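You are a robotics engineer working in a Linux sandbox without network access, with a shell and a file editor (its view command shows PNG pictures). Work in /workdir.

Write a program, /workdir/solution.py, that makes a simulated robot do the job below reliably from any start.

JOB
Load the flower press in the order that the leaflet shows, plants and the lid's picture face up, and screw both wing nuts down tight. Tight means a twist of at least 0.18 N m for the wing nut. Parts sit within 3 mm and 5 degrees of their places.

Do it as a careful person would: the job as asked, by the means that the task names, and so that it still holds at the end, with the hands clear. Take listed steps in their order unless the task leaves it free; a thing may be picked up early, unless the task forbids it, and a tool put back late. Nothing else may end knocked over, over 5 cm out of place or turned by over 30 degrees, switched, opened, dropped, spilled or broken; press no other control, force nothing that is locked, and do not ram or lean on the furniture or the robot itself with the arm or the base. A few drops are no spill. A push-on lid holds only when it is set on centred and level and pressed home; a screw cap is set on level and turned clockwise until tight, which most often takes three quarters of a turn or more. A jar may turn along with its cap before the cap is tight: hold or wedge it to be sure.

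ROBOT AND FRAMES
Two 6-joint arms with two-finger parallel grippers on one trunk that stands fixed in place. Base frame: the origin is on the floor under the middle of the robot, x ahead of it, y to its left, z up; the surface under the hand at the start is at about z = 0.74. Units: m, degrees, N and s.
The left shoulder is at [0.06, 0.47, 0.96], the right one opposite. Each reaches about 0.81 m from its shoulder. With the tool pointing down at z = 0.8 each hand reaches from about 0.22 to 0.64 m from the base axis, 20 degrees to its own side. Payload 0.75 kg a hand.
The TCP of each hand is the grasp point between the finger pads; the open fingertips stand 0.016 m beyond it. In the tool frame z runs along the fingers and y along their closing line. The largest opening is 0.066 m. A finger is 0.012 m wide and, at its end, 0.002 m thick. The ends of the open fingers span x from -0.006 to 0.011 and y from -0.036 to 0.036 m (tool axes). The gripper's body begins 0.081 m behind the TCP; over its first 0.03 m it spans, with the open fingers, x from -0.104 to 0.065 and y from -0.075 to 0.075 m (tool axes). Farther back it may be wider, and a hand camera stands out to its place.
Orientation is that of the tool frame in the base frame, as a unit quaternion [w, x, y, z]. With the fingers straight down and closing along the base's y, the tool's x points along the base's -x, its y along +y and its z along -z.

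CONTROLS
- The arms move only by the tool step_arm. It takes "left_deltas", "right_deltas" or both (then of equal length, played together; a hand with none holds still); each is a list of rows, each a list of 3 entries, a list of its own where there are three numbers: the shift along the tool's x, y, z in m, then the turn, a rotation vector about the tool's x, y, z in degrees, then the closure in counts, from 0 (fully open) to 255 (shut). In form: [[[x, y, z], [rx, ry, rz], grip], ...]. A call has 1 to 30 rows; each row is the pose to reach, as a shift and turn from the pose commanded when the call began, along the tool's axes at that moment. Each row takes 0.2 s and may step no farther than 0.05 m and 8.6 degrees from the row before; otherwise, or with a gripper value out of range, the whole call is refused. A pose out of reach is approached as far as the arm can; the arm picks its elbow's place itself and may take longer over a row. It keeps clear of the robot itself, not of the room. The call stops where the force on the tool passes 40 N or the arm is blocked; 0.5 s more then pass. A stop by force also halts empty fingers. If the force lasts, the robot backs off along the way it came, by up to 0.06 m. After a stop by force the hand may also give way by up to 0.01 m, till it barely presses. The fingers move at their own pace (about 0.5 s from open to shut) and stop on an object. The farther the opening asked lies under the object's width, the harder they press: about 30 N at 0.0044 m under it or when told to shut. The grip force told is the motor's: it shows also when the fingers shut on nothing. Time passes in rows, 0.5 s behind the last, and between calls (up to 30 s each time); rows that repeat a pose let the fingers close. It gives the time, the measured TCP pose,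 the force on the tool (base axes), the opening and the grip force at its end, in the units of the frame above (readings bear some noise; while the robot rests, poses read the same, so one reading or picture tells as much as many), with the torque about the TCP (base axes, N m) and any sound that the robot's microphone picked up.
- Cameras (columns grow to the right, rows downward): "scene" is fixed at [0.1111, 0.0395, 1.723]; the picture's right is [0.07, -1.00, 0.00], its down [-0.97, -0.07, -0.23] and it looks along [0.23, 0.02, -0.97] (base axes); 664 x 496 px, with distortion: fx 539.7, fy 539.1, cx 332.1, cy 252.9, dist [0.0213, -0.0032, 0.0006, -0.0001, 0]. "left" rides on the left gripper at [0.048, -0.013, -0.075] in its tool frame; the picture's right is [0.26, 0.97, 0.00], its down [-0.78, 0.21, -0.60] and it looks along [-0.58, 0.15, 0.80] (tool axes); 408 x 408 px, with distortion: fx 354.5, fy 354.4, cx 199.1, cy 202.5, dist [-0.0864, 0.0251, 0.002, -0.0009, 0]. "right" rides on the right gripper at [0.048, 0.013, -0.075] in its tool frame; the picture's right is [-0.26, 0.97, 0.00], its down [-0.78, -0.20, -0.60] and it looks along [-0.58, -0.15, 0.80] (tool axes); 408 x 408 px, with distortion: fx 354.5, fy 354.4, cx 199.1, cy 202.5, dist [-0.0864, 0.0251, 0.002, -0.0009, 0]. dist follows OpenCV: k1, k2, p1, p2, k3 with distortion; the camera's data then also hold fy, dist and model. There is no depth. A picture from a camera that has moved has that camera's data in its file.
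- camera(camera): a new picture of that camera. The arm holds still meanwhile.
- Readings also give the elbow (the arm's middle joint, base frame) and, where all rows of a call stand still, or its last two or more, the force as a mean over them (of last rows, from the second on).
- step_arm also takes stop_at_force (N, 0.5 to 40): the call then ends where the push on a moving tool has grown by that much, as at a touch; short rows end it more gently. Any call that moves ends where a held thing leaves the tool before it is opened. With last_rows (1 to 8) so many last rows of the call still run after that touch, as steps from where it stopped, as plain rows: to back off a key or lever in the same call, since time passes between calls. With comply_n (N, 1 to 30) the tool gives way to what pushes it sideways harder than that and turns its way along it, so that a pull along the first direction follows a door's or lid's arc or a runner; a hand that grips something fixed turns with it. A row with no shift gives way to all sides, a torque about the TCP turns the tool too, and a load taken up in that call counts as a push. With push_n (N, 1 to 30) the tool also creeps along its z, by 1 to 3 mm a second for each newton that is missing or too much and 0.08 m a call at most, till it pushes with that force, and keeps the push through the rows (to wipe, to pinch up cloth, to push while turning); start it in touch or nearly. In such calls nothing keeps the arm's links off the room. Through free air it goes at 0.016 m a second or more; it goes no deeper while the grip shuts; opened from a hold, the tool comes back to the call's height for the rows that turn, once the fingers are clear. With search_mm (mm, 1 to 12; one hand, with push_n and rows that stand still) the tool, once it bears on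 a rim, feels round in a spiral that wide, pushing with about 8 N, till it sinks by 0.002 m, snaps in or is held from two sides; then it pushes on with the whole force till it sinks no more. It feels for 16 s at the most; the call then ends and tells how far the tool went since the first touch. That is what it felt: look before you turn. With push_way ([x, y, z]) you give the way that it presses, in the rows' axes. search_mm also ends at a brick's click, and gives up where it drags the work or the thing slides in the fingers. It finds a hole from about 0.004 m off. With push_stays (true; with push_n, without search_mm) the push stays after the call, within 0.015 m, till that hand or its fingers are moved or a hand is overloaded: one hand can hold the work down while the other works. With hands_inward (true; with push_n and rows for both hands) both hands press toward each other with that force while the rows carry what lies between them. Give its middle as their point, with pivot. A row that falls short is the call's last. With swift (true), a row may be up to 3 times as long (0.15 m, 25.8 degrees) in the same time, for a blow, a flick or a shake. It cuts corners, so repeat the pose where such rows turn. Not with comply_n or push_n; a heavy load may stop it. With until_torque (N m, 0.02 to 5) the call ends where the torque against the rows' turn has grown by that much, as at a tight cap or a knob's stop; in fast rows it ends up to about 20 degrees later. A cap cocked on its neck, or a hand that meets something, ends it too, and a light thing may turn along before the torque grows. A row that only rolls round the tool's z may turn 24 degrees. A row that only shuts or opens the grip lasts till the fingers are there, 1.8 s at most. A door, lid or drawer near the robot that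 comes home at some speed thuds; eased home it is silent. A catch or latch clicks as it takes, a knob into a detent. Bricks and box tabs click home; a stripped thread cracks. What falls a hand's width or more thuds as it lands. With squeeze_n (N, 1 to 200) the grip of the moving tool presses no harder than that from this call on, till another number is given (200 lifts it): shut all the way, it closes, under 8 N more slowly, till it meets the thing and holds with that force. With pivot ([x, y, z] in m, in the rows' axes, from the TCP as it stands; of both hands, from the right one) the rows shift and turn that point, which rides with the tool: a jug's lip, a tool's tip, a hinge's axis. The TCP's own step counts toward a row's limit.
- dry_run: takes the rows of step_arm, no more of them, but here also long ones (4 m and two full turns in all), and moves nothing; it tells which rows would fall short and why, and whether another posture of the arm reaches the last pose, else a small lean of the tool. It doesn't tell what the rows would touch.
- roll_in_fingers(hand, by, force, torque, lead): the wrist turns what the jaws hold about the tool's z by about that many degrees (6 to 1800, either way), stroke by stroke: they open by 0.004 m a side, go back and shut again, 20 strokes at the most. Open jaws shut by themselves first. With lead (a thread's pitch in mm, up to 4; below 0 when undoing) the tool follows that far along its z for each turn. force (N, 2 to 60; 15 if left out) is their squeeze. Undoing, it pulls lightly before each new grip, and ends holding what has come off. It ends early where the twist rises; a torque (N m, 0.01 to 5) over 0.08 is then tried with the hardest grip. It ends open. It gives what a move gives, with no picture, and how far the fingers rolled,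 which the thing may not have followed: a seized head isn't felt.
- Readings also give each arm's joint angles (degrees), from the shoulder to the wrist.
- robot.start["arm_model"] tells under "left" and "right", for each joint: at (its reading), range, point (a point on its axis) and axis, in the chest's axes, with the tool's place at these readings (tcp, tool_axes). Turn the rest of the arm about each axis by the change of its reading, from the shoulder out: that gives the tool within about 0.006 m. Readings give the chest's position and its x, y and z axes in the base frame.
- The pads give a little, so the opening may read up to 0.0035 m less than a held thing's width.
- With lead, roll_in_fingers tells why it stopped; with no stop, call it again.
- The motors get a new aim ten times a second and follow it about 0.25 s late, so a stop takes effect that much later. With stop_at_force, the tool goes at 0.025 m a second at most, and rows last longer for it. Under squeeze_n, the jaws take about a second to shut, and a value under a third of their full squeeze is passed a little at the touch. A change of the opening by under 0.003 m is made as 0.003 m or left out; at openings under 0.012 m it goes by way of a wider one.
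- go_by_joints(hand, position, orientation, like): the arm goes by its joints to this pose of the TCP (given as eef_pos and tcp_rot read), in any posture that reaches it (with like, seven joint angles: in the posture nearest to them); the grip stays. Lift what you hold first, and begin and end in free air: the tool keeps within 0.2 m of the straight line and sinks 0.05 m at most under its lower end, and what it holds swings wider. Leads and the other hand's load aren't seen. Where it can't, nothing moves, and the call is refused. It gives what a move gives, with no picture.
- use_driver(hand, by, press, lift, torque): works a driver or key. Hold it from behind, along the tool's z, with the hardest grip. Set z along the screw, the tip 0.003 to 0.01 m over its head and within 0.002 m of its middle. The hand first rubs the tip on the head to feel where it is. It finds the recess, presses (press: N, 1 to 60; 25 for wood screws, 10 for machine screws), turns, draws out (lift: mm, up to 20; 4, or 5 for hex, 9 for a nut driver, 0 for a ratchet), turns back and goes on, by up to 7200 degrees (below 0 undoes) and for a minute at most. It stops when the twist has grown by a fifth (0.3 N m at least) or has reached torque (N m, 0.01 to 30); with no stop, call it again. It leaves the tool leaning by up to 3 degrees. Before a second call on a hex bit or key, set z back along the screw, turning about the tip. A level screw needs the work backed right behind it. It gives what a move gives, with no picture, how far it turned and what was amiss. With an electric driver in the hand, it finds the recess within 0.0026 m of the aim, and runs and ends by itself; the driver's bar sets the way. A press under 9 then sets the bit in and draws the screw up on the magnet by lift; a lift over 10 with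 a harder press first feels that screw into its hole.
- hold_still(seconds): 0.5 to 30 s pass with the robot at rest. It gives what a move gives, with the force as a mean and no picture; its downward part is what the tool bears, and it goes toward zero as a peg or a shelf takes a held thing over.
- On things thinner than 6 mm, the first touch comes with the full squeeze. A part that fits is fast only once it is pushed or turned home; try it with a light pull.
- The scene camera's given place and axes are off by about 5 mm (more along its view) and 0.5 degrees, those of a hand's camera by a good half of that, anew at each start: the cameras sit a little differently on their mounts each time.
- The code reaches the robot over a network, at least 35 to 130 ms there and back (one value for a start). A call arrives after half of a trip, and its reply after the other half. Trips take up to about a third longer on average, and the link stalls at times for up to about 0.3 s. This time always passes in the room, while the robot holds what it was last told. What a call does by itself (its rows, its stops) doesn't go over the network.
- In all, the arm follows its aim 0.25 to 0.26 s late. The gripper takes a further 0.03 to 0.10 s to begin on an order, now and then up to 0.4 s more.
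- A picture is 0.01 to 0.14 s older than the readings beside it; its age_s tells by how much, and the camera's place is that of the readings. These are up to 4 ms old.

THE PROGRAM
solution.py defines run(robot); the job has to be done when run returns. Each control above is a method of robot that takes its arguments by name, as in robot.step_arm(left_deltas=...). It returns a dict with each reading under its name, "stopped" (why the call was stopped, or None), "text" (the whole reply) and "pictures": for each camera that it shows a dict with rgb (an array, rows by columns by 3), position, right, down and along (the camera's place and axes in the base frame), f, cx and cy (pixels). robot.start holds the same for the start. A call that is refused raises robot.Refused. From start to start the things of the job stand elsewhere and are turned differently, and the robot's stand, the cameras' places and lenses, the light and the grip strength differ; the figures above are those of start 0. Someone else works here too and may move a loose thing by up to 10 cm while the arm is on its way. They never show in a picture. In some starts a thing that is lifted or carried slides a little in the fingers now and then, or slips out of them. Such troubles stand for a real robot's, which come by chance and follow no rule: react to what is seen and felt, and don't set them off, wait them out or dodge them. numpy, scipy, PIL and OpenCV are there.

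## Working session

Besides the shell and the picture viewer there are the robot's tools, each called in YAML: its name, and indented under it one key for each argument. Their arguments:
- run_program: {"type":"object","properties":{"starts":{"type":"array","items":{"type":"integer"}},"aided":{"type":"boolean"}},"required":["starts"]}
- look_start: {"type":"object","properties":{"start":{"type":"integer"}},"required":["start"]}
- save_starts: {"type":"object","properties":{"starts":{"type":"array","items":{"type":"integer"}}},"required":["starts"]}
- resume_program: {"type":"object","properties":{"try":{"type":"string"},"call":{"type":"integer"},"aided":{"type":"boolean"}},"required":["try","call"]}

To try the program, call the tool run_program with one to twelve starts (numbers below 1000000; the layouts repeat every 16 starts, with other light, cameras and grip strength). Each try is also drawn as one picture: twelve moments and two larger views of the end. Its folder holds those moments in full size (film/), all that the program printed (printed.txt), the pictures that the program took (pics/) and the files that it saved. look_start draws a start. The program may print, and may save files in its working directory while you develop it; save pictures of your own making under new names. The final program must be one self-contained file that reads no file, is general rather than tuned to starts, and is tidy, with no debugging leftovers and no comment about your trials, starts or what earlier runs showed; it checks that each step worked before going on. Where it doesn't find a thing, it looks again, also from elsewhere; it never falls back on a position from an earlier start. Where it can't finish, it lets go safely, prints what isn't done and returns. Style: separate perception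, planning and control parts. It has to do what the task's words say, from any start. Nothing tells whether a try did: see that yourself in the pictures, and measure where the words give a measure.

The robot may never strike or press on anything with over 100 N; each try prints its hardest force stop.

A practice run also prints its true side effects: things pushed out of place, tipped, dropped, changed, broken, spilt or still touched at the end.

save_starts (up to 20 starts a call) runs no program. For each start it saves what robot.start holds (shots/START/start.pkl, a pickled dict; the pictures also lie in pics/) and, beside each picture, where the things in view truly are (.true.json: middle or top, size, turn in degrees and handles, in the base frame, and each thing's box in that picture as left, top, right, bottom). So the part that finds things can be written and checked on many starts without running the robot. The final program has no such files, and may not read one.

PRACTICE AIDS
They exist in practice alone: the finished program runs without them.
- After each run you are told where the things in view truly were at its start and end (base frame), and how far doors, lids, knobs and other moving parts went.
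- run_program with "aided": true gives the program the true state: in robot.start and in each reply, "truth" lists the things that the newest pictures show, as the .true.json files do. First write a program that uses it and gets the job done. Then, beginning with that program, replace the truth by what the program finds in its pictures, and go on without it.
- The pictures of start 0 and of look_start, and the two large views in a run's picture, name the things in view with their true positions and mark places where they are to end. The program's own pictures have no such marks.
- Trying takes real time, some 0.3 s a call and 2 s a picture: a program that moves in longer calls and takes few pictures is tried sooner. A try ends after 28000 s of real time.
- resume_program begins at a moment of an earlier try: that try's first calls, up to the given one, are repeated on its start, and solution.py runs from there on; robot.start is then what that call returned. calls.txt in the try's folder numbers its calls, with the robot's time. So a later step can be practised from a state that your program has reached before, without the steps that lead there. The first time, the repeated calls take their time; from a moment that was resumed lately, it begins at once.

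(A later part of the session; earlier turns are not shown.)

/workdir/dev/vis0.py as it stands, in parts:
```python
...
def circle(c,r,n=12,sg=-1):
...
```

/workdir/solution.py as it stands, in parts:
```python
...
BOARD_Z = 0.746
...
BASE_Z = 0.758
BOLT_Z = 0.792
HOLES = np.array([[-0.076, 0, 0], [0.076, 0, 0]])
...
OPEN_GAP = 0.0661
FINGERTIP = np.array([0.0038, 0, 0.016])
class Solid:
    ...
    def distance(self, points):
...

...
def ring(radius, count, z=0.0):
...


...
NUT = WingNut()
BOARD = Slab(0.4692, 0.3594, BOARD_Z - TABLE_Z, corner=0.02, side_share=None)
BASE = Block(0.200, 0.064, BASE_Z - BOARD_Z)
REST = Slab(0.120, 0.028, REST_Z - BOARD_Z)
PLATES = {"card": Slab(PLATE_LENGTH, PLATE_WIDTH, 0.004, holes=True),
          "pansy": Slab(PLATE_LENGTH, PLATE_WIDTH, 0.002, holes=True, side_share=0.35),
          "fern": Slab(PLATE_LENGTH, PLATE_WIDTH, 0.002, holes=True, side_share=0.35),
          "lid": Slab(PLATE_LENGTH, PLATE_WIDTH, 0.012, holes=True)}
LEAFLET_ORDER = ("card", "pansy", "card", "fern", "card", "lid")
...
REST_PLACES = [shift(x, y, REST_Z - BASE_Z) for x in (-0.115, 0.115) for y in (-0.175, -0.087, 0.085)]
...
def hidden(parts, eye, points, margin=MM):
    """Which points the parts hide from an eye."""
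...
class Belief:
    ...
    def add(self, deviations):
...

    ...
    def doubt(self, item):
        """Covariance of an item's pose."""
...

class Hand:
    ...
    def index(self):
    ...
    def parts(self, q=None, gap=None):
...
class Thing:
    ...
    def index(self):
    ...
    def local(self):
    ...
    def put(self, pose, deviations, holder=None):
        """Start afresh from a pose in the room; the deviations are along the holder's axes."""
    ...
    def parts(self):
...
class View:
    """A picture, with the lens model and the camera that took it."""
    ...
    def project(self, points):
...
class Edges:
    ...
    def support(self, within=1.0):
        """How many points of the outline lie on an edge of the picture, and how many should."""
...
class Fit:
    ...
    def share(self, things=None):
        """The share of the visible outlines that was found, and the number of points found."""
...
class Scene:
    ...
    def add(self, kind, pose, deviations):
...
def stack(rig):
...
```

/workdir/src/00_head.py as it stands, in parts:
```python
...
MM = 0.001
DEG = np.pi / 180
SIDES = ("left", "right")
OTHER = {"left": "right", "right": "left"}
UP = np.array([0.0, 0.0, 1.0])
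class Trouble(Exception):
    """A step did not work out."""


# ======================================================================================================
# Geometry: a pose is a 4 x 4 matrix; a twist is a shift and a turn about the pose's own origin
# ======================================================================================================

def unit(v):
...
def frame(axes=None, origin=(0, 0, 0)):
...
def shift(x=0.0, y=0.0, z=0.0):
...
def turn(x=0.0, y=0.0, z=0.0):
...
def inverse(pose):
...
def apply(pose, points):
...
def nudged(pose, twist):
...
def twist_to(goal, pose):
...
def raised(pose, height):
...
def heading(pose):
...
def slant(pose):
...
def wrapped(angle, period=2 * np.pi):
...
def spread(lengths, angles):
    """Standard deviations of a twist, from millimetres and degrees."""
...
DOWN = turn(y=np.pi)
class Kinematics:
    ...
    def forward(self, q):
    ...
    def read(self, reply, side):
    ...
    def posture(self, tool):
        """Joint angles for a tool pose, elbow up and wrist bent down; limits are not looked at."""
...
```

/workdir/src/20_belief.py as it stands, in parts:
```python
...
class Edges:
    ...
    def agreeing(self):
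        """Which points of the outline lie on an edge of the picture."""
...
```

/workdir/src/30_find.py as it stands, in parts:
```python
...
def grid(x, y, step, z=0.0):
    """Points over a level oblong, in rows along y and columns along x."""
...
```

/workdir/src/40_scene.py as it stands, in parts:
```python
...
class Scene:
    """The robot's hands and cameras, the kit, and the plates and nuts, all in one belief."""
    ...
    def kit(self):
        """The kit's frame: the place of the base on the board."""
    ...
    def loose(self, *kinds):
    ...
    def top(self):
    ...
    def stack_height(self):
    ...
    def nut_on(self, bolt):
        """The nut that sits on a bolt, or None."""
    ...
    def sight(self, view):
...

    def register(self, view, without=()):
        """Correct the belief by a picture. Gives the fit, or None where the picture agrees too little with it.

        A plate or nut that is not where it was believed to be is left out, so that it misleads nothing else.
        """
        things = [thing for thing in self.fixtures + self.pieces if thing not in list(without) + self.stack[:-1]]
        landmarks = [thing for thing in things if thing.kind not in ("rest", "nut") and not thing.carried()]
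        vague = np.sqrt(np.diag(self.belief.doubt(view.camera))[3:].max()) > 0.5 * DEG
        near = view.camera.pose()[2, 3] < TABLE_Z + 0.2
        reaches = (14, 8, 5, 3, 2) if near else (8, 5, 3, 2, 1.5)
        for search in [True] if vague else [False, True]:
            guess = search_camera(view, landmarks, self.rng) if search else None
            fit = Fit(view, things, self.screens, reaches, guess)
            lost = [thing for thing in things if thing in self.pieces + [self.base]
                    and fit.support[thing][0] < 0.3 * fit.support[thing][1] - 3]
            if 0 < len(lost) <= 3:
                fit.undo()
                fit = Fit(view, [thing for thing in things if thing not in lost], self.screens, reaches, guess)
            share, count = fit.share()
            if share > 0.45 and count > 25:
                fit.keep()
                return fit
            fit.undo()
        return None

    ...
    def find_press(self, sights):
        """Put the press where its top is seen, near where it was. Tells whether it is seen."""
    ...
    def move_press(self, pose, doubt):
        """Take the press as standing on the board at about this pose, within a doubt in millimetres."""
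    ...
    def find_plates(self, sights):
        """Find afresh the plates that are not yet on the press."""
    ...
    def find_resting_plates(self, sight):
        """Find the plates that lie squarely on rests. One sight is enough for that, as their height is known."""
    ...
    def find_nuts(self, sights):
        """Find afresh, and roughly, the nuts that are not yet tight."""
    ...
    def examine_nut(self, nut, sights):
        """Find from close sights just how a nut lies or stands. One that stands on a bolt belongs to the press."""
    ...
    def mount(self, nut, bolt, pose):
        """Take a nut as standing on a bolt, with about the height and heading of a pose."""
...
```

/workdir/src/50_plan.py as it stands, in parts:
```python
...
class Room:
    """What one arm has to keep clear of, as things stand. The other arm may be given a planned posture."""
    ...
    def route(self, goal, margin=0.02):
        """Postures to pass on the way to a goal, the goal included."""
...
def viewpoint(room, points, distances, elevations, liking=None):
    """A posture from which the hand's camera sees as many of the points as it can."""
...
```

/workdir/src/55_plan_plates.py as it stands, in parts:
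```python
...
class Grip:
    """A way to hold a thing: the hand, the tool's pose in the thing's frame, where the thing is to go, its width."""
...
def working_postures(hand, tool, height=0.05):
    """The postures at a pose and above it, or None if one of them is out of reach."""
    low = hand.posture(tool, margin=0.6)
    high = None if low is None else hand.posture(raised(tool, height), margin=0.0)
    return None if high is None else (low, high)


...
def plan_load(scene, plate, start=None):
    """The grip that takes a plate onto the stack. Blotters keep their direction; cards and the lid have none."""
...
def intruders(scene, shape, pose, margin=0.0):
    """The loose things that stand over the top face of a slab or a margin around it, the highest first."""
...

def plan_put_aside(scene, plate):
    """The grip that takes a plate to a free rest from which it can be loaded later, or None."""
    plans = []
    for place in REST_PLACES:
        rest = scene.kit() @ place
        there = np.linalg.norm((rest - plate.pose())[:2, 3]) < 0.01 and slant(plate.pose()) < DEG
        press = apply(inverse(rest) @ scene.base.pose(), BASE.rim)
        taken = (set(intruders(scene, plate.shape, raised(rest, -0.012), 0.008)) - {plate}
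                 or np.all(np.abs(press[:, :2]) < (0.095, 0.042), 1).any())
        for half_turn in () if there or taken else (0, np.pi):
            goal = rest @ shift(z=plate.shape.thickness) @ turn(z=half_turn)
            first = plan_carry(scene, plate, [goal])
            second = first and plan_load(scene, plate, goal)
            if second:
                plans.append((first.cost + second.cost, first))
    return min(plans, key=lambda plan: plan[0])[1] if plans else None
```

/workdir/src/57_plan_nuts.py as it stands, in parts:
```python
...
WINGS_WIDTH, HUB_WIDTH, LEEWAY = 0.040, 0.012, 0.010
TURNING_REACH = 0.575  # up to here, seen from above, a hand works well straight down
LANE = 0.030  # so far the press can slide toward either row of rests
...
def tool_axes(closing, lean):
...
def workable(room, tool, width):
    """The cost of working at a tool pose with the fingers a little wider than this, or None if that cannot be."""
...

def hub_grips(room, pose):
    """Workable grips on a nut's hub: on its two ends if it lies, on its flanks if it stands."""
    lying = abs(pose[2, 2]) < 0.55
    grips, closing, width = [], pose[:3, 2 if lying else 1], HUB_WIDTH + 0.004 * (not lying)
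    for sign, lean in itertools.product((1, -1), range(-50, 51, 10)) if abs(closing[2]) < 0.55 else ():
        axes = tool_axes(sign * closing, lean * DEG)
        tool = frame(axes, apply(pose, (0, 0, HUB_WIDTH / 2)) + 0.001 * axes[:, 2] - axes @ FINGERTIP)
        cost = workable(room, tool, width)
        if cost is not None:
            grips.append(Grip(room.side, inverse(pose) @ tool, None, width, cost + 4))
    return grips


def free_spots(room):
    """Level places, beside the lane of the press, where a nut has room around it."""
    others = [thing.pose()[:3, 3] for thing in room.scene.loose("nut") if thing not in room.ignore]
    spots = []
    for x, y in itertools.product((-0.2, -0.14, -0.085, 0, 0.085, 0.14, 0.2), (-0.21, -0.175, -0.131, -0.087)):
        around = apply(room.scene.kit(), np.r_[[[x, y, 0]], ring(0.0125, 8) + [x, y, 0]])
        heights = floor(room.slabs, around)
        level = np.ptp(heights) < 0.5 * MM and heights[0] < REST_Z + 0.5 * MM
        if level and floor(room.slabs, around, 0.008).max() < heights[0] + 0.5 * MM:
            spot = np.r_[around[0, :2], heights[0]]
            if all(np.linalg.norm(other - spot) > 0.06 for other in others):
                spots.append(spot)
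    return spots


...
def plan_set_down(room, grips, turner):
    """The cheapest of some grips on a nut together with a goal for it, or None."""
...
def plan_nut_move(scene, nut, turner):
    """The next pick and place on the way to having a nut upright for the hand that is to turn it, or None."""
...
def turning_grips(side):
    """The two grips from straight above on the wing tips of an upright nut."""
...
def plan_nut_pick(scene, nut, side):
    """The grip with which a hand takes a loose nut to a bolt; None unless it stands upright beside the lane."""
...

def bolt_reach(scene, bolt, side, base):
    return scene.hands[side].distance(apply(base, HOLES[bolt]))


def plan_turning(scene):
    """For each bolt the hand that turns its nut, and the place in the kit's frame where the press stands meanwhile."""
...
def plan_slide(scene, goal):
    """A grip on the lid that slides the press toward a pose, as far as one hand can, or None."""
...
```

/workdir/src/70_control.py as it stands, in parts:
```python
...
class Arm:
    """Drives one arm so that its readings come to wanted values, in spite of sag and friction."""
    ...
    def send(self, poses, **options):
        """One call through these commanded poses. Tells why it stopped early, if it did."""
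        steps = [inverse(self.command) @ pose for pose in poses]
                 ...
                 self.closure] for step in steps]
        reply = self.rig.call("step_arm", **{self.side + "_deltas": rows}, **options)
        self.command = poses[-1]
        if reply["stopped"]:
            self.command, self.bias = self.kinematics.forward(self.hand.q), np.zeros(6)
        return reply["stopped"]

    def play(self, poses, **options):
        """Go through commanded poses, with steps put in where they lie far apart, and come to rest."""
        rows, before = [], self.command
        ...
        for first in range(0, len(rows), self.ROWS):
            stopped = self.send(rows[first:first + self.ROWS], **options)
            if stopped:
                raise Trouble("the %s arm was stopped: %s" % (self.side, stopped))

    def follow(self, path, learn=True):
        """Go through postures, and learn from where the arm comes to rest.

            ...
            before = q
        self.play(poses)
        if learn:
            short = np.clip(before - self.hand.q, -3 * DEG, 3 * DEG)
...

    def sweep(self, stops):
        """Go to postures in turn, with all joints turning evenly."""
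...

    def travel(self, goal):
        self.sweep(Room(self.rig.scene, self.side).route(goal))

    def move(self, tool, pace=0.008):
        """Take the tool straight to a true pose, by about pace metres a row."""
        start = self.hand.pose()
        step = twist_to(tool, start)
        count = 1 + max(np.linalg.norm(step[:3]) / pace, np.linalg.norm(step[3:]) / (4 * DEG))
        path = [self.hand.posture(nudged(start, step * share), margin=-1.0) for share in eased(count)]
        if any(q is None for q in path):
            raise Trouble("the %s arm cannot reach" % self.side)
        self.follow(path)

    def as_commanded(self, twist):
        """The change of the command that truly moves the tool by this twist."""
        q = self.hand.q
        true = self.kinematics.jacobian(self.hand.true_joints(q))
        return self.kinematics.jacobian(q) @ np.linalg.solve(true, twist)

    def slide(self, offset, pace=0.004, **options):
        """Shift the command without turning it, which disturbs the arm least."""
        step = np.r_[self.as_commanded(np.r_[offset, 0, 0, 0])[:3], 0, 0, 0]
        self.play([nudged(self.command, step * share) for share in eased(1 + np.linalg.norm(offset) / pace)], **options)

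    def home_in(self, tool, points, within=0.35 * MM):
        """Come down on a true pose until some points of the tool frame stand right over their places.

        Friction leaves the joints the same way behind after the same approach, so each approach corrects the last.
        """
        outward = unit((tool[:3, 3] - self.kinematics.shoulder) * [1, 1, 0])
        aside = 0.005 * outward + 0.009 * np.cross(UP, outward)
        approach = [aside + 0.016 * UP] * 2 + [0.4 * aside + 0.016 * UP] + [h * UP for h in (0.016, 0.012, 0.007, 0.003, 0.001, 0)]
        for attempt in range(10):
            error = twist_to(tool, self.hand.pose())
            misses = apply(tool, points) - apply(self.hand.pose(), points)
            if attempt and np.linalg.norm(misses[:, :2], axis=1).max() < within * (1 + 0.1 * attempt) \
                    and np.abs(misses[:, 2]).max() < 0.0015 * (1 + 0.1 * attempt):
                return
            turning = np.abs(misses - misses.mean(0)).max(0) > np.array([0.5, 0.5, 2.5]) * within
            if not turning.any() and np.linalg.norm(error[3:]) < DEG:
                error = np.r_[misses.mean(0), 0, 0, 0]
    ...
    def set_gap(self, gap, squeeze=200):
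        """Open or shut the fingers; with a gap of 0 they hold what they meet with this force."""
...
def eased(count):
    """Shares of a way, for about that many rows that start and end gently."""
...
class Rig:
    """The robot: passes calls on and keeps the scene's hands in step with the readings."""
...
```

```bash
cd /workdir; python3 - <<'EOF'
def sub(path, old, new, count=1):
    s=open(path).read(); assert s.count(old)>=1, (path, old[:60]); open(path,'w').write(s.replace(old,new,count))
s=open('src/57_plan_nuts.py').read()
a=s.index('def hub_grips');b=s.index('def free_spots')
s=s[:a]+'''def hub_grips(room, pose):
    """Workable grips on a nut's hub: on its flanks if it stands; if it lies, on its two ends above the wings."""
    standing = slant(pose) < 10 * DEG
    closing, width = (pose[:3, 1], HUB_WIDTH + 0.004) if standing else (pose[:3, 2], HUB_WIDTH)
    grips = []
    for sign, lean in itertools.product((1, -1), range(-40, 41, 10)) if abs(closing[2]) < 0.55 else ():
        axes = tool_axes(sign * closing, lean * DEG)
        fingertip = apply(pose, (0, 0, HUB_WIDTH / 2)) + (0.001 if standing else -0.003) * axes[:, 2]
        tool = frame(axes, fingertip - axes @ FINGERTIP)
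        cost = workable(room, tool, width)
        if cost is not None and (standing or abs(axes[:, 0] @ pose[:3, 1]) < 0.35):
            grips.append(Grip(room.side, inverse(pose) @ tool, None, width, cost + 4))
    return grips


'''+s[b:]
open('src/57_plan_nuts.py','w').write(s)

sub('src/00_head.py','''    """A step did not work out."""
''','''    """A step did not work out."""


class Stopped(Trouble):
    """A move was ended early by the robot."""
''')
p='src/70_control.py'
sub(p,'''        self.command = poses[-1]
        if reply["stopped"]:
            self.command, self.bias = self.kinematics.forward(self.hand.q), np.zeros(6)
        return reply["stopped"]
''','''        self.command = poses[-1]
        if reply["stopped"]:
            self.command, self.bias = self.kinematics.forward(self.hand.q), np.zeros(6)
            raise Stopped("the %s arm was %s" % (self.side, reply["stopped"]))
''')
sub(p,'''"""One call through these commanded poses. Tells why it stopped early, if it did."""''','''"""One call through these commanded poses."""''')
sub(p,'''            stopped = self.send(rows[first:first + self.ROWS], **options)
            if stopped:
                raise Trouble("the %s arm was stopped: %s" % (self.side, stopped))
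''','''            self.send(rows[first:first + self.ROWS], **options)
''')
sub(p,'def follow(self, path, learn=True):','def follow(self, path, learn=True, **options):')
sub(p,'''        self.play(poses)
        if learn:''','''        self.play(poses, **options)
        if learn:''')
s=open(p).read()
a=s.index('    def travel(');b=s.index('    def as_commanded')
s=s[:a]+'''    def travel(self, goal):
        """Go to a posture by a free way."""
        self.sweep(Room(self.rig.scene, self.side).route(goal))

    def postures(self, tools):
        path = [self.hand.posture(tool, margin=-1.0) for tool in tools]
        if any(q is None for q in path):
            raise Trouble("the %s arm cannot reach" % self.side)
        return path

    def go_to(self, tool):
        """Take the tool to a true pose by a free way."""
        self.travel(self.postures([tool])[0])

    def move(self, tool, pace=0.008):
        """Take the tool straight to a true pose, by about pace metres a row."""
        start = self.hand.pose()
        step = twist_to(tool, start)
        count = 1 + max(np.linalg.norm(step[:3]) / pace, np.linalg.norm(step[3:]) / (4 * DEG))
        self.follow(self.postures([nudged(start, step * share) for share in eased(count)]))

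    def settle(self, tool, within=1.2 * MM):
        """Go slowly to a true pose nearby, and again while friction leaves the tool short of it."""
        for _ in range(4):
            self.move(tool, 0.003)
            error = twist_to(tool, self.hand.pose())
            if np.linalg.norm(error[:3]) < within and np.linalg.norm(error[3:]) < 2 * DEG:
                return

    def rise(self, height=0.05):
        """Take the tool up, and toward the shoulder as far as its reach asks for that."""
        tool = self.hand.pose()
        inward = unit((self.kinematics.shoulder - tool[:3, 3]) * [1, 1, 0])
        goals = [frame(origin=height * (UP + share * inward)) @ tool for share in (0, 0.1, 0.3, 0.6)]
        self.move(next((goal for goal in goals if self.hand.posture(goal, margin=-0.5) is not None), goals[-1]))

    def swing(self, angle, end, rate, **options):
        """Turn the tool clockwise about the upright through the fingertips, while they go to an end point."""
        start = self.hand.pose()
        pivot, count = apply(start, FINGERTIP), int(abs(angle) / rate) + 1
        self.follow(self.postures([frame(origin=pivot + (end - pivot) * share) @ turn(z=-angle * share)
                                   @ frame(origin=-pivot) @ start for share in np.arange(1, count + 1) / count]),
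                    learn=False, **options)

    def twist(self):
        """The torque with which the work resists a clockwise turn, the wrist's friction included."""
        return self.rig.reply[self.side + "_ft_torque"][2]

'''+s[b:]
open(p,'w').write(s)
EOF
cat > src/80_skills.py <<'EOF'


# ======================================================================================================
# Control II: skills, each of which looks whether it has worked
# ======================================================================================================

SQUEEZE = {"card": 7, "pansy": 4, "fern": 4, "lid": 20, "nut": 15, "hardest": 200}  # N
NUDGE = spread((1.5, 1.5, 0.05), (0.05, 0.05, 0.8))  # how far a lying thing may move unseen
SLIP = spread(1.2, 2)  # and a held one
STILL = np.zeros(6)


class Worker:
    """Looks around, and takes things up and puts them down."""

    def __init__(self, robot):
        self.rig = Rig(robot)
        self.scene, self.arms = self.rig.scene, self.rig.arms
        self.origins = {}  # for each hand that holds something, the tool's pose at which it may let go

    def watch(self, cameras, doubts):
        self.scene.follow([self.rig.view(name) for name in cameras], doubts)

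    def park(self, side):
        goal = parking_posture(self.scene, side)
        if np.abs(goal - self.arms[side].hand.q).max() > 4 * DEG:
            self.arms[side].travel(goal)

    def face(self, side, points, distances, elevations, liking=None):
        """Bring a hand's camera to a place from which it sees some points. Tells whether there is such a place."""
        goal = viewpoint(Room(self.scene, side), points, distances, elevations, liking)
        if goal is not None:
            self.arms[side].travel(goal)
        return goal is not None

    def find_kit(self):
        """Look for the kit from the scene camera, and else from the hands."""
        view = self.rig.view("scene")
        for side in SIDES:
            if not self.scene.board and not self.scene.find_kit(view):
                self.face(side, ring(0.3, 12, BOARD_Z) + [*WORK_MIDDLE, 0], (0.45, 0.5, 0.55), (55, 65, 75))
                view = self.rig.view(side)
                self.scene.find_kit(view)
                self.park(side)
        if not self.scene.board:
            raise Trouble("the flower press is not to be seen")
        self.scene.find_resting_plates(self.scene.sight(view))

    def survey(self, scatter=0.0):
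        """Find everything afresh, from several places; scatter shifts these places at random."""
        scene, sights = self.scene, []

        def look(camera):
            view = self.rig.view(camera)
            if scene.register(view) or not scene.vague(view.camera):
                sights.append(scene.sight(view))

        for side in SIDES:
            self.park(side)
        if not scene.board:
            self.find_kit()
        look("scene")
        for side in SIDES:
            for points, distances, elevations in survey_views(scene, side, scatter):
                if self.face(side, points, distances, elevations):
                    look(side)
            self.park(side)
        scene.find_press(sights)
        if len(scene.stack) < len(LEAFLET_ORDER):
            scene.find_plates(sights)
        scene.find_nuts(sights)

    def examine(self, nut):
        """Look at a nut closely, from two sides."""
        spot = apply(nut.pose(), NUT.middle)
        side = min(SIDES, key=lambda side: self.scene.hands[side].distance(spot))
        self.park(OTHER[side])
        sights = []

        def apart(camera):
            return sum(-0.3 * abs(np.arccos(camera[:3, 2] @ sight.to_camera[2, :3] * 0.999) - 0.8) for sight in sights)

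        for _ in range(2):
            if (self.face(side, spot + ring(0.02, 8), (0.17, 0.21, 0.26), (45, 60, 75), apart)
                    or self.face(side, spot + ring(0.02, 8), (0.3, 0.36), (35, 50), apart)):
                view = self.rig.view(side)
                self.scene.register(view, without=[nut])
                sights.append(self.scene.sight(view))
        self.scene.examine_nut(nut, sights)
        self.rig.look(side)

    def reach_for(self, thing, grip):
        """Bring the open fingers around a thing, looking at it on the way down."""
        arm, moving = self.arms[grip.side], self.scene.base if thing.holder else thing
        self.park(OTHER[grip.side])
        arm.go_to(raised(thing.pose() @ grip.tool, 0.045))
        arm.set_gap(min(grip.width + LEEWAY, OPEN_GAP))
        self.watch([grip.side, "scene"], {moving: NUDGE})
        arm.move(raised(thing.pose() @ grip.tool, 0.020))
        self.watch([grip.side], {moving: 0.3 * NUDGE})
        arm.move(raised(thing.pose() @ grip.tool, 0.005), 0.004)
        arm.settle(thing.pose() @ grip.tool)
        self.rig.look(grip.side)

    def clasp(self, grip, squeeze):
        self.origins[grip.side] = self.arms[grip.side].hand.pose()
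        self.arms[grip.side].set_gap(0, squeeze)
        self.check_hold(grip)

    def check_hold(self, grip):
        if abs(self.arms[grip.side].hand.gap - grip.width) > 0.004:
            raise Trouble("the %s hand does not hold what it should" % grip.side)

    def let_go(self, grip):
        self.arms[grip.side].set_gap(min(grip.width + 0.016, OPEN_GAP))
        self.origins.pop(grip.side, None)

    def take(self, thing, grip):
        """Lift a loose thing, and see how it sits in the fingers."""
        arm = self.arms[grip.side]
        self.reach_for(thing, grip)
        self.clasp(grip, SQUEEZE[thing.kind])
        thing.put(thing.pose(), spread(2, 6) if thing.kind == "nut" else spread(1.5, 2), arm.hand)
        self.rig.look(grip.side)
        arm.rise(0.045)
        self.check_hold(grip)
        self.watch([grip.side], {thing: SLIP})

    def set_down(self, thing, grip):
        """Lower a held thing until it touches the floor at its goal, and leave it there."""
        arm = self.arms[grip.side]
        arm.go_to(raised(grip.goal @ inverse(thing.local()), 0.04))
        self.check_hold(grip)
        self.watch([grip.side], {thing: SLIP})
        tool = raised(grip.goal @ inverse(thing.local()), MM)
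        arm.move(raised(tool, 0.008))
        arm.settle(tool, 2 * MM)
        self.let_go(grip)
        thing.put(grip.goal, spread(3, 10) if thing.kind == "nut" else spread((2, 2, 0.3), (0.3, 0.2, 1.5)))
        arm.rise()
        arm.set_gap(OPEN_GAP)

    def hold_over_bolts(self, thing, grip, place, bores):
        """Bring the bores of a held thing right over the bolts, while the other hand watches.

        The place is the thing's pose in the base's frame when it is level with the bolts' tips.
        """
        scene, arm, cameras = self.scene, self.arms[grip.side], [OTHER[grip.side], grip.side]

        def tool(height):
            return raised(scene.base.pose() @ place, height) @ inverse(thing.local())

        if np.linalg.norm((tool(0) - arm.hand.pose())[:3, 3]) > 0.02:
            arm.go_to(tool(0.02))
            if not self.face(cameras[0], *watching_view(thing, scene.base.pose() @ place)):
                raise Trouble("the bolts cannot be watched")
        self.check_hold(grip)
        self.watch(cameras, {scene.base: NUDGE, thing: SLIP})
        arm.move(tool(0.007))
        for attempt in range(6):
            arm.home_in(tool(0.0035), apply(thing.local(), bores))
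            self.watch(cameras, {thing: 0.25 * SLIP})
            if np.abs(self.misses(thing, place, bores)[:, :2]).max() < (0.5 + 0.1 * attempt) * MM:
                return
        raise Trouble("the %s does not come to rest over the bolts" % thing.kind)

    def misses(self, thing, place, bores):
        return apply(inverse(self.scene.base.pose()) @ thing.pose(), bores) - apply(place, bores)

    def recover(self):
        """Put back whatever is in the hands, open them and take them up."""
        for side, arm in self.arms.items():
            origin = self.origins.pop(side, None)
            steps = [arm.rise, lambda: arm.go_to(raised(origin, 0.04)), lambda: arm.move(raised(origin, 0.002), 0.004)]
            away = origin is not None and np.linalg.norm((origin - arm.hand.pose())[:3, 3]) > 0.008
            opened = arm.hand.gap + 0.016 if arm.hand.gap > 0.003 else 0.0
            steps = steps * bool(away and opened) + [lambda: arm.set_gap(opened), arm.rise, lambda: arm.set_gap(OPEN_GAP)]
            for step in steps:
                try:
                    step()
                except Trouble as trouble:
                    print("While letting go:", trouble)
            self.scene.pieces = [thing for thing in self.scene.pieces if thing.holder is not arm.hand]
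EOF
cat > src/90_job.py <<'EOF'


# ======================================================================================================
# The job
# ======================================================================================================

PITCH = 0.001
SNUG = 0.1  # the growth of the twist, in N m, at which a nut has come down
TIGHT = 0.29  # the twist beyond that of free running to which a nut is tightened; the job asks for 0.18
LAST_ROLL = -90 * DEG  # the wrist's roll at the end of a stroke
PATIENCE = 12


class Job(Worker):
    """Loads the press and closes it, one checked step at a time."""

    def __init__(self, robot):
        super().__init__(robot)
        self.turning, self.examined = None, set()
        self.running_twist = {side: [0.06] for side in SIDES}

    def left_to_do(self):
        """What is not done yet, in the leaflet's order."""
        scene = self.scene
        steps = ["put on the %s" % kind for kind in LEAFLET_ORDER[len(scene.stack):]]
        steps += ["tighten the %s wing nut" % SIDES[bolt] for bolt in (0, 1) if not self.is_tight(bolt)]
        return steps + ["put the press back in its place"] * bool(scene.board and not self.press_at(np.eye(4)))

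    def is_tight(self, bolt):
        return bool(self.scene.tight) and self.scene.nut_on(bolt) in self.scene.tight

    def press_at(self, place):
        off = inverse(self.scene.kit() @ place) @ self.scene.base.pose()
        return np.linalg.norm(off[:2, 3]) < 1.6 * MM and abs(heading(off)) < 1.5 * DEG

    def work(self):
        """Go on until all is done. After a mishap: let go, look around afresh, and carry on from there."""
        for mishaps in range(PATIENCE):
            try:
                self.examined.clear()
                self.survey(scatter=0.04 * bool(mishaps))
                for _ in range(40):
                    if not self.left_to_do():
                        return
                    self.step()
            except Trouble as trouble:
                print("Trying again, as", trouble)
                self.recover()

    def step(self):
        if len(self.scene.stack) < len(LEAFLET_ORDER):
            self.step_plates()
        elif len(self.scene.tight) < 2:
            self.step_nuts()
        else:
            self.slide_press(np.eye(4))

    # ---------------------------------------------------------------------------------------------- plates

    def step_plates(self):
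        """Load the next plate, or clear the way for it."""
        scene, kind = self.scene, LEAFLET_ORDER[len(self.scene.stack)]
        on_press = intruders(scene, BASE, scene.top().pose())
        if on_press and on_press[-1].kind == kind and scene.seat(on_press[-1]):
            return
        plates = [plate for plate in on_press or scene.loose(kind) if plate.kind == kind]
        grips = [(plan_load(scene, plate), plate) for plate in plates if not intruders(scene, plate.shape, plate.pose())]
        if any(grip for grip, _ in grips):
            return self.load(*min((entry for entry in grips if entry[0]), key=lambda entry: entry[0].cost))
        in_the_way = [thing for plate in plates for thing in intruders(scene, plate.shape, plate.pose(), 0.015)]
        askew = [plate for plate in scene.loose(*PLATES) if not on_rest(scene, plate)]
        for thing in on_press + in_the_way + plates + sorted(askew, key=lambda plate: -plate.pose()[2, 3]):
            if self.put_aside(thing):
                return self.survey()
        raise Trouble("the %s is %s" % (kind, "out of reach" if plates else "not to be seen"))

    def put_aside(self, thing):
        """Move a thing out of the way. Tells whether there is a way to do so."""
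        if thing.kind == "nut":
            self.examine(thing)
            return self.move_nut(thing, SIDES[0])
        grip = None if intruders(self.scene, thing.shape, thing.pose()) else plan_put_aside(self.scene, thing)
        if grip:
            self.take(thing, grip)
            self.set_down(thing, grip)
        return bool(grip)

    def load(self, grip, plate):
        """Thread a plate onto the bolts and leave it on the stack."""
        scene, arm, cameras = self.scene, self.arms[grip.side], [OTHER[grip.side], grip.side]
        seat, fall = inverse(scene.base.pose()) @ grip.goal, BOLT_Z - BASE_Z - scene.stack_height()
        place = raised(seat, fall)
        self.take(plate, grip)
        for _ in range(4):
            self.hold_over_bolts(plate, grip, place, HOLES)
            arm.slide(-(0.004 + self.misses(plate, place, HOLES)[:, 2].mean()) * UP, 0.002)
            self.watch(cameras, {plate: SLIP, scene.base: 0.4 * NUDGE})
            misses = self.misses(plate, place, HOLES)
            if misses[:, 2].max() < -1.2 * MM and np.abs(misses[:, :2]).max() < 2 * MM:
                break
            arm.slide(0.010 * UP)
        else:
            raise Trouble("the %s does not go onto the bolts" % plate.kind)
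        room_for_fingers = max(-apply(grip.tool, FINGERTIP)[2] - plate.shape.thickness + 0.003, 0.002)
        arm.slide(min(room_for_fingers - fall - misses[:, 2].mean(), 0) * UP, 0.003)
        self.let_go(grip)
        plate.put(scene.base.pose() @ seat, spread((1.2, 1.2, 1.5), (0.5, 0.5, 0.6)))
        arm.rise()
        self.watch(cameras, {plate: STILL, scene.base: NUDGE})
        if not scene.seat(plate):
            raise Trouble("the %s does not lie flat on the stack" % plate.kind)

    # ------------------------------------------------------------------------------------------------ nuts

    def step_nuts(self):
        """Stand the loose nuts up for their bolts; then put the next one on and screw it down."""
        scene = self.scene
        self.turning = self.turning or plan_turning(scene)
        for nut in scene.loose("nut"):
            if nut not in self.examined:
                self.examined.add(nut)
                return self.examine(nut)
        bare = [bolt for bolt in (0, 1) if not scene.nut_on(bolt)]
        if len(scene.loose("nut")) < len(bare):
            raise Trouble("a wing nut is not to be seen")
        nuts = dict(zip(bare, match_nuts(scene, [self.turning[bolt][0] for bolt in bare])))
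        for bolt, nut in nuts.items():
            if not plan_nut_pick(scene, nut, self.turning[bolt][0]):
                if not self.move_nut(nut, self.turning[bolt][0]):
                    raise Trouble("a wing nut is out of reach")
                return None
        bolt = next(bolt for bolt in sorted((0, 1), key=lambda bolt: bolt in bare) if not self.is_tight(bolt))
        side, place = self.turning[bolt]
        if bolt_reach(scene, bolt, side, scene.base.pose()) > TURNING_REACH + 0.005:
            return self.slide_press(place)
        if bolt in bare:
            self.start_nut(nuts[bolt], bolt, side)
        return self.screw_down(bolt, side)

    def move_nut(self, nut, turner):
        """One pick and place toward having a nut upright for the hand that is to turn it. Tells if there is one."""
        grip = plan_nut_move(self.scene, nut, turner)
        if grip:
            self.take(nut, grip)
            as_held = Grip(grip.side, inverse(nut.local()), None, grip.width)
            grip = plan_set_down(Room(self.scene, grip.side, other_arm=False), [as_held], turner)
            if not grip:
                raise Trouble("a wing nut has turned in the fingers")
            self.set_down(nut, grip)
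            self.examined.discard(nut)
        return bool(grip)

    def start_nut(self, nut, bolt, side):
        """Put a nut on its bolt, and turn it under a light push until the thread has taken."""
        scene, arm, bore = self.scene, self.arms[side], np.zeros((1, 3))
        grip = plan_nut_pick(scene, nut, side)
        self.take(nut, grip)
        place = plan_nut_start(scene, nut, bolt, side)
        for _ in range(4):
            self.hold_over_bolts(nut, grip, place, bore)
            arm.slide(-(0.003 + self.misses(nut, place, bore)[0, 2]) * UP, 0.0015)
            self.watch([OTHER[side], side], {nut: SLIP, scene.base: 0.4 * NUDGE})
            if np.linalg.norm(self.misses(nut, place, bore)[0, :2]) < 1.2 * MM:
                break
            arm.slide(0.008 * UP)
        else:
            raise Trouble("the nut does not go onto its bolt")
        self.park(OTHER[side])
        arm.swing(arm.hand.q[5] - LAST_ROLL, apply(arm.hand.pose(), FINGERTIP) - 0.003 * UP, 4 * DEG, push=0.003)
        self.check_hold(grip)
        pose = nut.pose()
        self.let_go(grip)
        scene.mount(nut, bolt, pose)

    def grip_wings(self, nut, side):
        """Bring the open fingers around the wings of a nut on its bolt, with the wrist wound back."""
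        arm = self.arms[side]
        grip = plan_wound_grip(self.scene, nut, side)
        if np.linalg.norm(apply(arm.hand.pose(), FINGERTIP) - nut.pose()[:3, 3]) > 0.015:
            self.reach_for(nut, grip)
        else:
            self.watch([side], {self.scene.base: 1.5 * NUDGE, nut: STILL})
            goal = nut.pose() @ grip.tool
            arm.swing(arm.hand.q[5] - arm.postures([goal])[0][5], apply(goal, FINGERTIP), 7 * DEG)
        self.watch([side], {self.scene.base: 0.3 * NUDGE, nut: STILL})
        error = twist_to(nut.pose() @ grip.tool, arm.hand.pose())
        if np.linalg.norm(error[:3]) > 1.5 * MM or abs(error[5]) > 3 * DEG:
            arm.settle(nut.pose() @ grip.tool)
        return grip

    def screw_down(self, bolt, side):
        """Turn a nut down stroke by stroke until it is tight."""
        scene, arm, nut = self.scene, self.arms[side], self.scene.nut_on(bolt)
        for _ in range(24):
            grip = self.grip_wings(nut, side)
            self.clasp(grip, SQUEEZE["nut"])
            in_hand = inverse(arm.hand.pose()) @ nut.pose()
            tight = self.stroke(side) and self.tighten(grip)
            self.check_hold(grip)
            pose = arm.hand.pose() @ in_hand
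            self.let_go(grip)
            pose[2, 3] = nut.pose()[2, 3] - PITCH / 2
            scene.mount(nut, bolt, pose)
            if tight:
                arm.rise()
                arm.set_gap(OPEN_GAP)
                self.watch([side, "scene"], {scene.base: 5 * NUDGE, nut: STILL})
                if nut.local()[2, 3] > scene.stack_height() + 2 * MM:
                    raise Trouble("the nut binds before it is down")
                return scene.tight.append(nut)
        raise Trouble("the nut does not get tight")

    def stroke(self, side):
        """Turn the held nut as far as the wrist goes. Tells whether it has begun to resist."""
        arm = self.arms[side]
        try:
            arm.swing(arm.hand.q[5] - LAST_ROLL, apply(arm.hand.pose(), FINGERTIP) - PITCH / 2 * UP, 4 * DEG,
                      until_torque=SNUG)
        except Stopped:
            return True
        self.running_twist[side].append(arm.twist())
        return arm.twist() > np.median(self.running_twist[side]) + SNUG

    def tighten(self, grip):
        """Turn the held nut on in small steps, with the hardest grip. Tells whether the twist was reached."""
        arm = self.arms[grip.side]
        arm.set_gap(0, SQUEEZE["hardest"])
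        free, gap, twists = np.median(self.running_twist[grip.side]), arm.hand.gap, [0.0]
        while arm.hand.q[5] > -160 * DEG and arm.hand.gap > gap - 0.5 * MM and len(twists) < 40:
            arm.roll(4 * DEG)
            twists.append(arm.twist() - free)
            if np.mean(twists[-2:]) > TIGHT:
                return True
        return False

    def slide_press(self, place):
        """Take the press by its lid and slide it toward a place in the kit's frame, straightening it first."""
        scene, lid = self.scene, self.scene.stack[-1]
        grip = plan_slide(scene, scene.kit() @ place)
        if not grip:
            raise Trouble("the press is out of reach")
        arm = self.arms[grip.side]
        self.reach_for(lid, grip)
        self.clasp(grip, 1.5 * SQUEEZE["lid"])
        self.origins.pop(grip.side)
        x, y = apply(inverse(scene.kit()), scene.base.pose()[:3, 3])[:2]
        straight, end = scene.kit() @ shift(x, np.clip(y, -LANE, LANE)), grip.goal @ inverse(lid.local())
        tool = inverse(scene.base.pose()) @ arm.hand.pose()
        for pose in (straight, end):
            arm.move(raised(pose @ tool, MM), 0.005)
            scene.move_press(arm.hand.pose() @ inverse(tool), 3)
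        arm.settle(end @ tool, 0.8 * MM)
        scene.move_press(arm.hand.pose() @ inverse(tool), 2)
        self.let_go(grip)
        arm.rise()
        self.watch([grip.side, "scene"], {scene.base: STILL})


def run(robot):
    job = Job(robot)
    job.work()
    for side in SIDES:
        try:
            job.park(side)
        except Trouble as trouble:
            print("While clearing the hands:", trouble)
    left = job.left_to_do()
    print("Not done: %s." % "; ".join(left) if left else "The press is loaded and both wing nuts are tight.")
EOF
python3 - <<'EOF'
def sub(path, old, new, count=1):
    s=open(path).read(); assert s.count(old)>=1, (path, old[:60]); open(path,'w').write(s.replace(old,new,count))
sub('/workdir/src/40_scene.py','''        vague = np.sqrt(np.diag(self.belief.doubt(view.camera))[3:].max()) > 0.5 * DEG
''','')
sub('/workdir/src/40_scene.py','if vague else','if self.vague(view.camera) else')
sub('/workdir/src/40_scene.py','''    def register(self''','''    def vague(self, camera):
        return np.sqrt(np.diag(self.belief.doubt(camera))[3:].max()) > 0.5 * DEG

    def register(self''')
p='/workdir/src/70_control.py'
sub(p,'''    def swing(self, angle, end, rate, **options):
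        """Turn the tool clockwise about the upright through the fingertips, while they go to an end point."""
        start = self.hand.pose()
        pivot, count''','''    def swing(self, angle, end, rate, push=0.0, **options):
        """Turn the tool clockwise about the upright through the fingertips, while they go to an end point.

        With a push, the tool is told to stand that much lower than it can.
        """
        start, end = raised(self.hand.pose(), -push), end - push * UP
        pivot, count''')
sub(p,'''    def twist(self):''','''    def roll(self, angle):
        """Turn the command clockwise about the upright through the fingertips, and come to rest."""
        pivot = apply(self.command, FINGERTIP)
        axis = self.as_commanded(np.r_[0, 0, 0, -UP])[3:]
        self.send([frame(origin=pivot) @ turn(*axis * angle) @ frame(origin=-pivot) @ self.command] * 3)

    def twist(self):''')
sub('/workdir/src/90_job.py','apply(arm.hand.pose(), FINGERTIP) - 0.003 * UP, 4 * DEG, push=0.003)','apply(arm.hand.pose(), FINGERTIP) - PITCH / 2 * UP, 4 * DEG, push=0.004)')
open('/workdir/src/50_plan.py','a').write('''

def survey_views(scene, side, scatter):
    """What a hand looks at in a survey, from what distances and elevations: its own half, the other, the middle."""
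    own = -1 if side == "left" else 1
    views = [((0.13 * own, -0.05), (0.17, 0.17), (0.40, 0.45), (55, 65, 75)),
             ((-0.10 * own, -0.06), (0.15, 0.16), (0.40, 0.46, 0.52), (45, 55, 65)),
             ((0, -0.01), (0.11, 0.10), (0.28, 0.33), (50, 62))]
    for middle, size, distances, elevations in views:
        points = grid((-1, 1), (-1, 1), 0.5).reshape(-1, 3) * [*size, 0] + [*middle + scene.rng.normal(0, scatter, 2), 0]
        yield apply(scene.kit(), points), distances, elevations


def watching_view(thing, pose):
    """What the other hand looks at while a thing is put on the bolts, and from what distances and elevations."""
    if thing.kind == "nut":
        return pose[:3, 3] + np.r_[ring(0.02, 8, 0.03), ring(0.02, 8)], (0.2, 0.25, 0.3, 0.36, 0.42), (25, 35, 45)
    base = shift(*pose[:2, 3], BASE_Z) @ turn(z=heading(pose))
    return np.r_[apply(pose, thing.shape.points), apply(base, BASE.points)], (0.24, 0.29, 0.34, 0.4), (35, 45, 58)


def parking_posture(scene, side):
    """A posture away from the work, in which the arm hides least of it from the scene camera."""
    hand, sign = scene.hands[side], 1 if side == "left" else -1
    middle = scene.board.pose()[:2, 3] if scene.board else WORK_MIDDLE
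    work = grid((-0.2, 0.2), (-0.3, 0.3), 0.05, BOARD_Z).reshape(-1, 3) + [*middle, 0]
    tools = [shift(0.22, 0.47 * sign, 0.98) @ DOWN, shift(0.05, 0.22 * sign, 1.0) @ turn(z=-sign * np.pi / 2) @ DOWN]
    postures = [hand.kinematics.posture(tool) for tool in tools]
    hides = [hidden(hand.parts(q), scene.cameras["scene"].anchor[:3, 3], work).mean() for q in postures]
    return postures[int(hides[1] < hides[0] - 0.04)]
''')
sub('/workdir/src/55_plan_plates.py','''def plan_put_aside(''','''def on_rest(scene, plate):
    """Whether a plate lies squarely on one of the rests."""
    offs = [inverse(scene.kit() @ place) @ plate.pose() for place in REST_PLACES]
    return any(np.abs(off[:2, 3]).max() < 0.012 and abs(off[0, 0]) > np.cos(8 * DEG)
               and abs(off[2, 3] - plate.shape.thickness) < 1.5 * MM for off in offs)


def plan_put_aside(''')
sub('/workdir/src/57_plan_nuts.py','''def bolt_reach(''','''def match_nuts(scene, sides):
    """Loose nuts for these hands to turn, one each: ready ones if there are any, else the nearest."""
    def cost(nuts):
        return sum(scene.hands[side].distance(nut.pose()[:3, 3]) + (not plan_nut_pick(scene, nut, side))
                   for side, nut in zip(sides, nuts))

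    return min(itertools.permutations(scene.loose("nut"), len(sides)), key=cost)


def plan_nut_start(scene, nut, bolt, side):
    """The pose of a held nut on a bolt's tip, in the base's frame, at which the wrist is wound well back."""
    def cost(place):
        q = scene.hands[side].posture(scene.base.pose() @ place @ inverse(nut.local()))
        return np.inf if q is None else abs(q[5] - 135 * DEG)

    return min((shift(*HOLES[bolt, :2], BOLT_Z - BASE_Z) @ turn(z=yaw * DEG) for yaw in range(0, 360, 10)), key=cost)


def plan_wound_grip(scene, nut, side):
    """The grip on a nut that leaves the wrist the longer stroke."""
    def roll(grip):
        q = scene.hands[side].posture(nut.pose() @ grip.tool)
        return -np.inf if q is None else q[5]

    return max(turning_grips(side), key=roll)


def bolt_reach(''')
EOF
cat > dev/dbg.py <<'EOF'


# ---------------- debugging aids
import pickle, time, traceback
np.set_printoptions(precision=1, suppress=True, linewidth=200)
KIND={'corrugated card':'card','pansy blotter':'pansy','fern blotter':'fern','flower press lid':'lid','wing nut':'nut','flower press base':'base'}
def md(t): return t/spread(1,1)
DBG=dict(n=0,truth=None,calls=0,save=True,depth=0,t=0)
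def log(*a):
    with open('log.txt','a') as f: print('%4d %4.0f'%(DBG['calls'],DBG['t']),' '*DBG['depth'],*a,file=f)
_print=print
def print(*a,**k):
    _print(*a,**k)
    if not k: log('PRINT',*a)
def draw(view,fit=None,sc=2):
    im=cv2.resize((255*(view.image[:,:,::-1]/255)**.75).astype(np.uint8),None,fx=sc,fy=sc,interpolation=cv2.INTER_CUBIC)
    for e in (fit.edges if fit else []):
        if not len(e.points): continue
        u=view.project(apply(e.thing.pose(),e.points))
        for q,o in zip(u,fit.agreeing[e.thing]): cv2.circle(im,tuple(np.round(((q+.5)*sc-.5)*16).astype(int)),14,(255,255,0) if o else (255,0,255),-1,cv2.LINE_AA,4)
    return im
def _view(self,name):
    r=self.robot.camera(camera=name);DBG['calls']+=1;t=r.get('truth');DBG['truth']=(t['things'] if isinstance(t,dict) else t) or []
    v=View(r['pictures'][name],self.scene.cameras[name]);v.name=name;DBG['n']+=1;v.n=DBG['calls'];v.truth=DBG['truth'];return v
Rig.view=_view
_call=Rig.call
def call(self,name,**a):
    DBG['calls']+=1;r=_call(self,name,**a);DBG['t']=r['time_s'];return r
Rig.call=call
def vs_truth(sc,things,T):
    out=[];b=[t for t in T if t['name']=='flower press board']
    off=np.r_[np.array(b[0]['centre'][:2])-sc.board.pose()[:2,3],0] if b else DBG.get('off',np.zeros(3));DBG['off']=off
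    for p in things:
        c=apply(p.pose(),NUT.middle if p.kind=='nut' else (0,0,.011) if p.kind=='base' else (0,0,-p.shape.thickness/2))+off
        C=[t for t in T if KIND.get(t['name'])==p.kind]
        if not C: continue
        t=min(C,key=lambda t:np.linalg.norm(t['centre']-c))
        out.append('%s%s y%.0f t%.0f/%d'%(p.kind,((c-t['centre'])/MM).round().astype(int),wrapped(heading(p.pose())-t['yaw']*DEG,np.pi)/DEG,slant(p.pose())/DEG,t['tilt']))
    return ' '.join(out)
_reg=Scene.register
def reg(self,view,*a,**k):
    f=_reg(self,view,*a,**k)
    log('pic',view.name,'FAILED' if f is None else '%.2f %d | '%f.share()+' '.join('%s %d/%d'%(t.kind,*c) for t,c in f.support.items() if c[1]>14 and t.kind not in('rest','board')))
    if DBG['save']: cv2.imwrite('v%04d_%s.jpg'%(view.n,view.name),draw(view,f,1.5),[cv2.IMWRITE_JPEG_QUALITY,85])
    return f
Scene.register=reg
_follow=Scene.follow
def follow(self,views,doubts):
    try: _follow(self,views,doubts)
    finally:
        if views[0].truth: log('  vs',vs_truth(self,doubts,[t for v in views for t in v.truth]))
Scene.follow=follow
class _P(pickle.Pickler):
    def persistent_id(self,o):
        for k,v in _SH.items():
            if o is v: return k
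        if isinstance(o,type) and globals().get(o.__name__) is o and o.__module__==Scene.__module__: return o.__name__
_SH=dict(NUT=NUT,BASE=BASE,BOARD=BOARD,REST=REST,**{'PLATES["%s"]'%k:v for k,v in PLATES.items()})
class _U(pickle.Unpickler):
    def persistent_load(self,k): return eval(k,globals())
def dump(job,name):
    with open(name+'.pkl','wb') as f: _P(f).dump((job.scene,{s:(a.command,a.bias,a.closure) for s,a in job.arms.items()},{k:v for k,v in job.__dict__.items() if k not in('rig','scene','arms')},DBG['calls']))
def short(a):
    if isinstance(a,Thing): return '%s@%s'%(a.kind,(a.pose()[:3,3]/MM).round().astype(int))+(' t%.0f'%(slant(a.pose())/DEG))
    if isinstance(a,Grip): return 'grip(%s w%.0f lean%.0f x%.0f c%.1f)'%(a.side,a.width/MM,slant(a.tool@DOWN)/DEG,apply(a.tool,FINGERTIP)[0]/MM,a.cost)+('->%s t%.0f lean%.0f'%((a.goal[:3,3]/MM).round().astype(int),slant(a.goal)/DEG,slant(a.goal@a.tool@DOWN)/DEG) if a.goal is not None else '')
    if isinstance(a,np.ndarray): return str(a[:3,3]/MM) if a.shape==(4,4) else ''
    return str(a) if isinstance(a,(str,int,float,bool,np.bool_)) else ''
def traced(cls,*names):
    for name in names:
        def wrap(fn,name):
            def f(self,*a,**k):
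                log(name.upper(),*[short(x) for x in a]);DBG['depth']+=2
                try: r=fn(self,*a,**k)
                except Trouble as e:
                    log('!!',str(e)[:200]);raise
                finally: DBG['depth']-=2
                if name in('survey','examine'):
                    log('=>',*[short(p) for p in [self.scene.base]+self.scene.pieces if p not in self.scene.stack and (name=='survey' or p is a[0])])
                    if DBG['truth']: log('  vs',vs_truth(self.scene,[p for p in self.scene.pieces if p not in self.scene.stack and (name=='survey' or p is a[0])],DBG.get('scene_truth',[])if name=='survey' else DBG['truth']))
                if name in('_search','seat','stroke','tighten','find_press'): log('->',r)
                return r
            return f
        setattr(cls,name,wrap(getattr(cls,name),name))
traced(Worker,'survey','examine','take','set_down','hold_over_bolts','recover')
traced(Job,'load','move_nut','start_nut','screw_down','stroke','tighten','slide_press','put_aside')
traced(Scene,'_search','seat','find_press')
_v2=Rig.view
def _view2(self,name):
    v=_v2(self,name)
    if name=='scene': DBG['scene_truth']=v.truth
    return v
Rig.view=_view2
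_misses=Worker.misses
def misses(self,*a):
    m=_misses(self,*a);log('miss',m.ravel()/MM);return m
Worker.misses=misses
_twist=Arm.twist
def twist(self):
    t=_twist(self)
    if DBG.get('tw')!=DBG['calls']: DBG['tw']=DBG['calls'];log('twist %.2f roll %.0f gap %.1f'%(t,self.hand.q[5]/DEG,self.hand.gap/MM),self.rig.reply[self.side+'_ft_force'])
    return t
Arm.twist=twist
_step=Job.step
def step(self):
    dump(self,'s%04d'%DBG['calls']);t0=time.time();_step(self)
Job.step=step
_send=Arm.send
def send(self,poses,**o):
    try: _send(self,poses,**o)
    finally:
        r=self.rig.reply;extra=' '.join(l for l in r['text'].split('\n') if not l.startswith(('left_','right_','time_s','chest','left joints allow','right joints allow')))[:300]
        with open('moves.txt','a') as f: f.write('%d %s n%d q %s cmd-q %s F %s gap %.1f %s\n'%(DBG['calls'],self.side[0],len(poses),self.hand.q/DEG,(self.kinematics.posture(poses[-1])-self.hand.q)/DEG,r[self.side+'_ft_force'],self.hand.gap*1000,extra))
        if extra.strip(): log('TEXT',extra[:200])
Arm.send=send
_run=run
def run(robot):
    t0=time.time()
    try: _run(robot)
    except Exception: print(traceback.format_exc()[-900:])
    print('calls',DBG['calls'],'robot s %.0f'%DBG['t'],'real s %.0f'%(time.time()-t0))
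def resume_from(path):
    def init(self,robot):
        self.rig=rig=Rig.__new__(Rig);rig.robot=robot;rig.scene,A,rest,DBG['calls']=_U(open(path,'rb')).load();rig.reply=robot.start;rig.arms={s:Arm(rig,s) for s in SIDES}
        for s,a in rig.arms.items(): a.command,a.bias,a.closure=A[s]
        self.scene,self.arms=rig.scene,rig.arms;self.__dict__.update(rest);keep=set(self.examined);survey=Job.survey
        def once(self,*a,**k): Job.survey=survey;self.examined|=keep
        Job.survey=once
    Job.__init__=init
EOF
dev/build.sh dev/dbg.py; python3 -c "
exec(open('/workdir/solution.py').read())"; grep -c . runs/028_start6/moves.txt; head -3 runs/028_start6/moves.txt
```

```text
2492 solution.py
32
411 l n3 q [21.73 37.98 82.71 -0.39 61.43 65.69] cmd-q [ 0.01  0.02 -0.   -0.   -0.03 -0.09] F [-0.4, 0.7, -0.5] gap 38.4 
413 l n3 q [21.73 37.96 82.75 -0.39 61.21 65.69] cmd-q [ 0.01  0.74  0.17 -0.01 -0.73 -0.09] F [-1.4, 1.4, 5.8] gap 38.4 
415 l n3 q [21.79 37.99 82.71 -0.49 61.1  59.32] cmd-q [-0.06  0.72  0.2   0.09 -0.62 -1.72] F [-1.0, -1.3, 5.8] gap 38.4 
```

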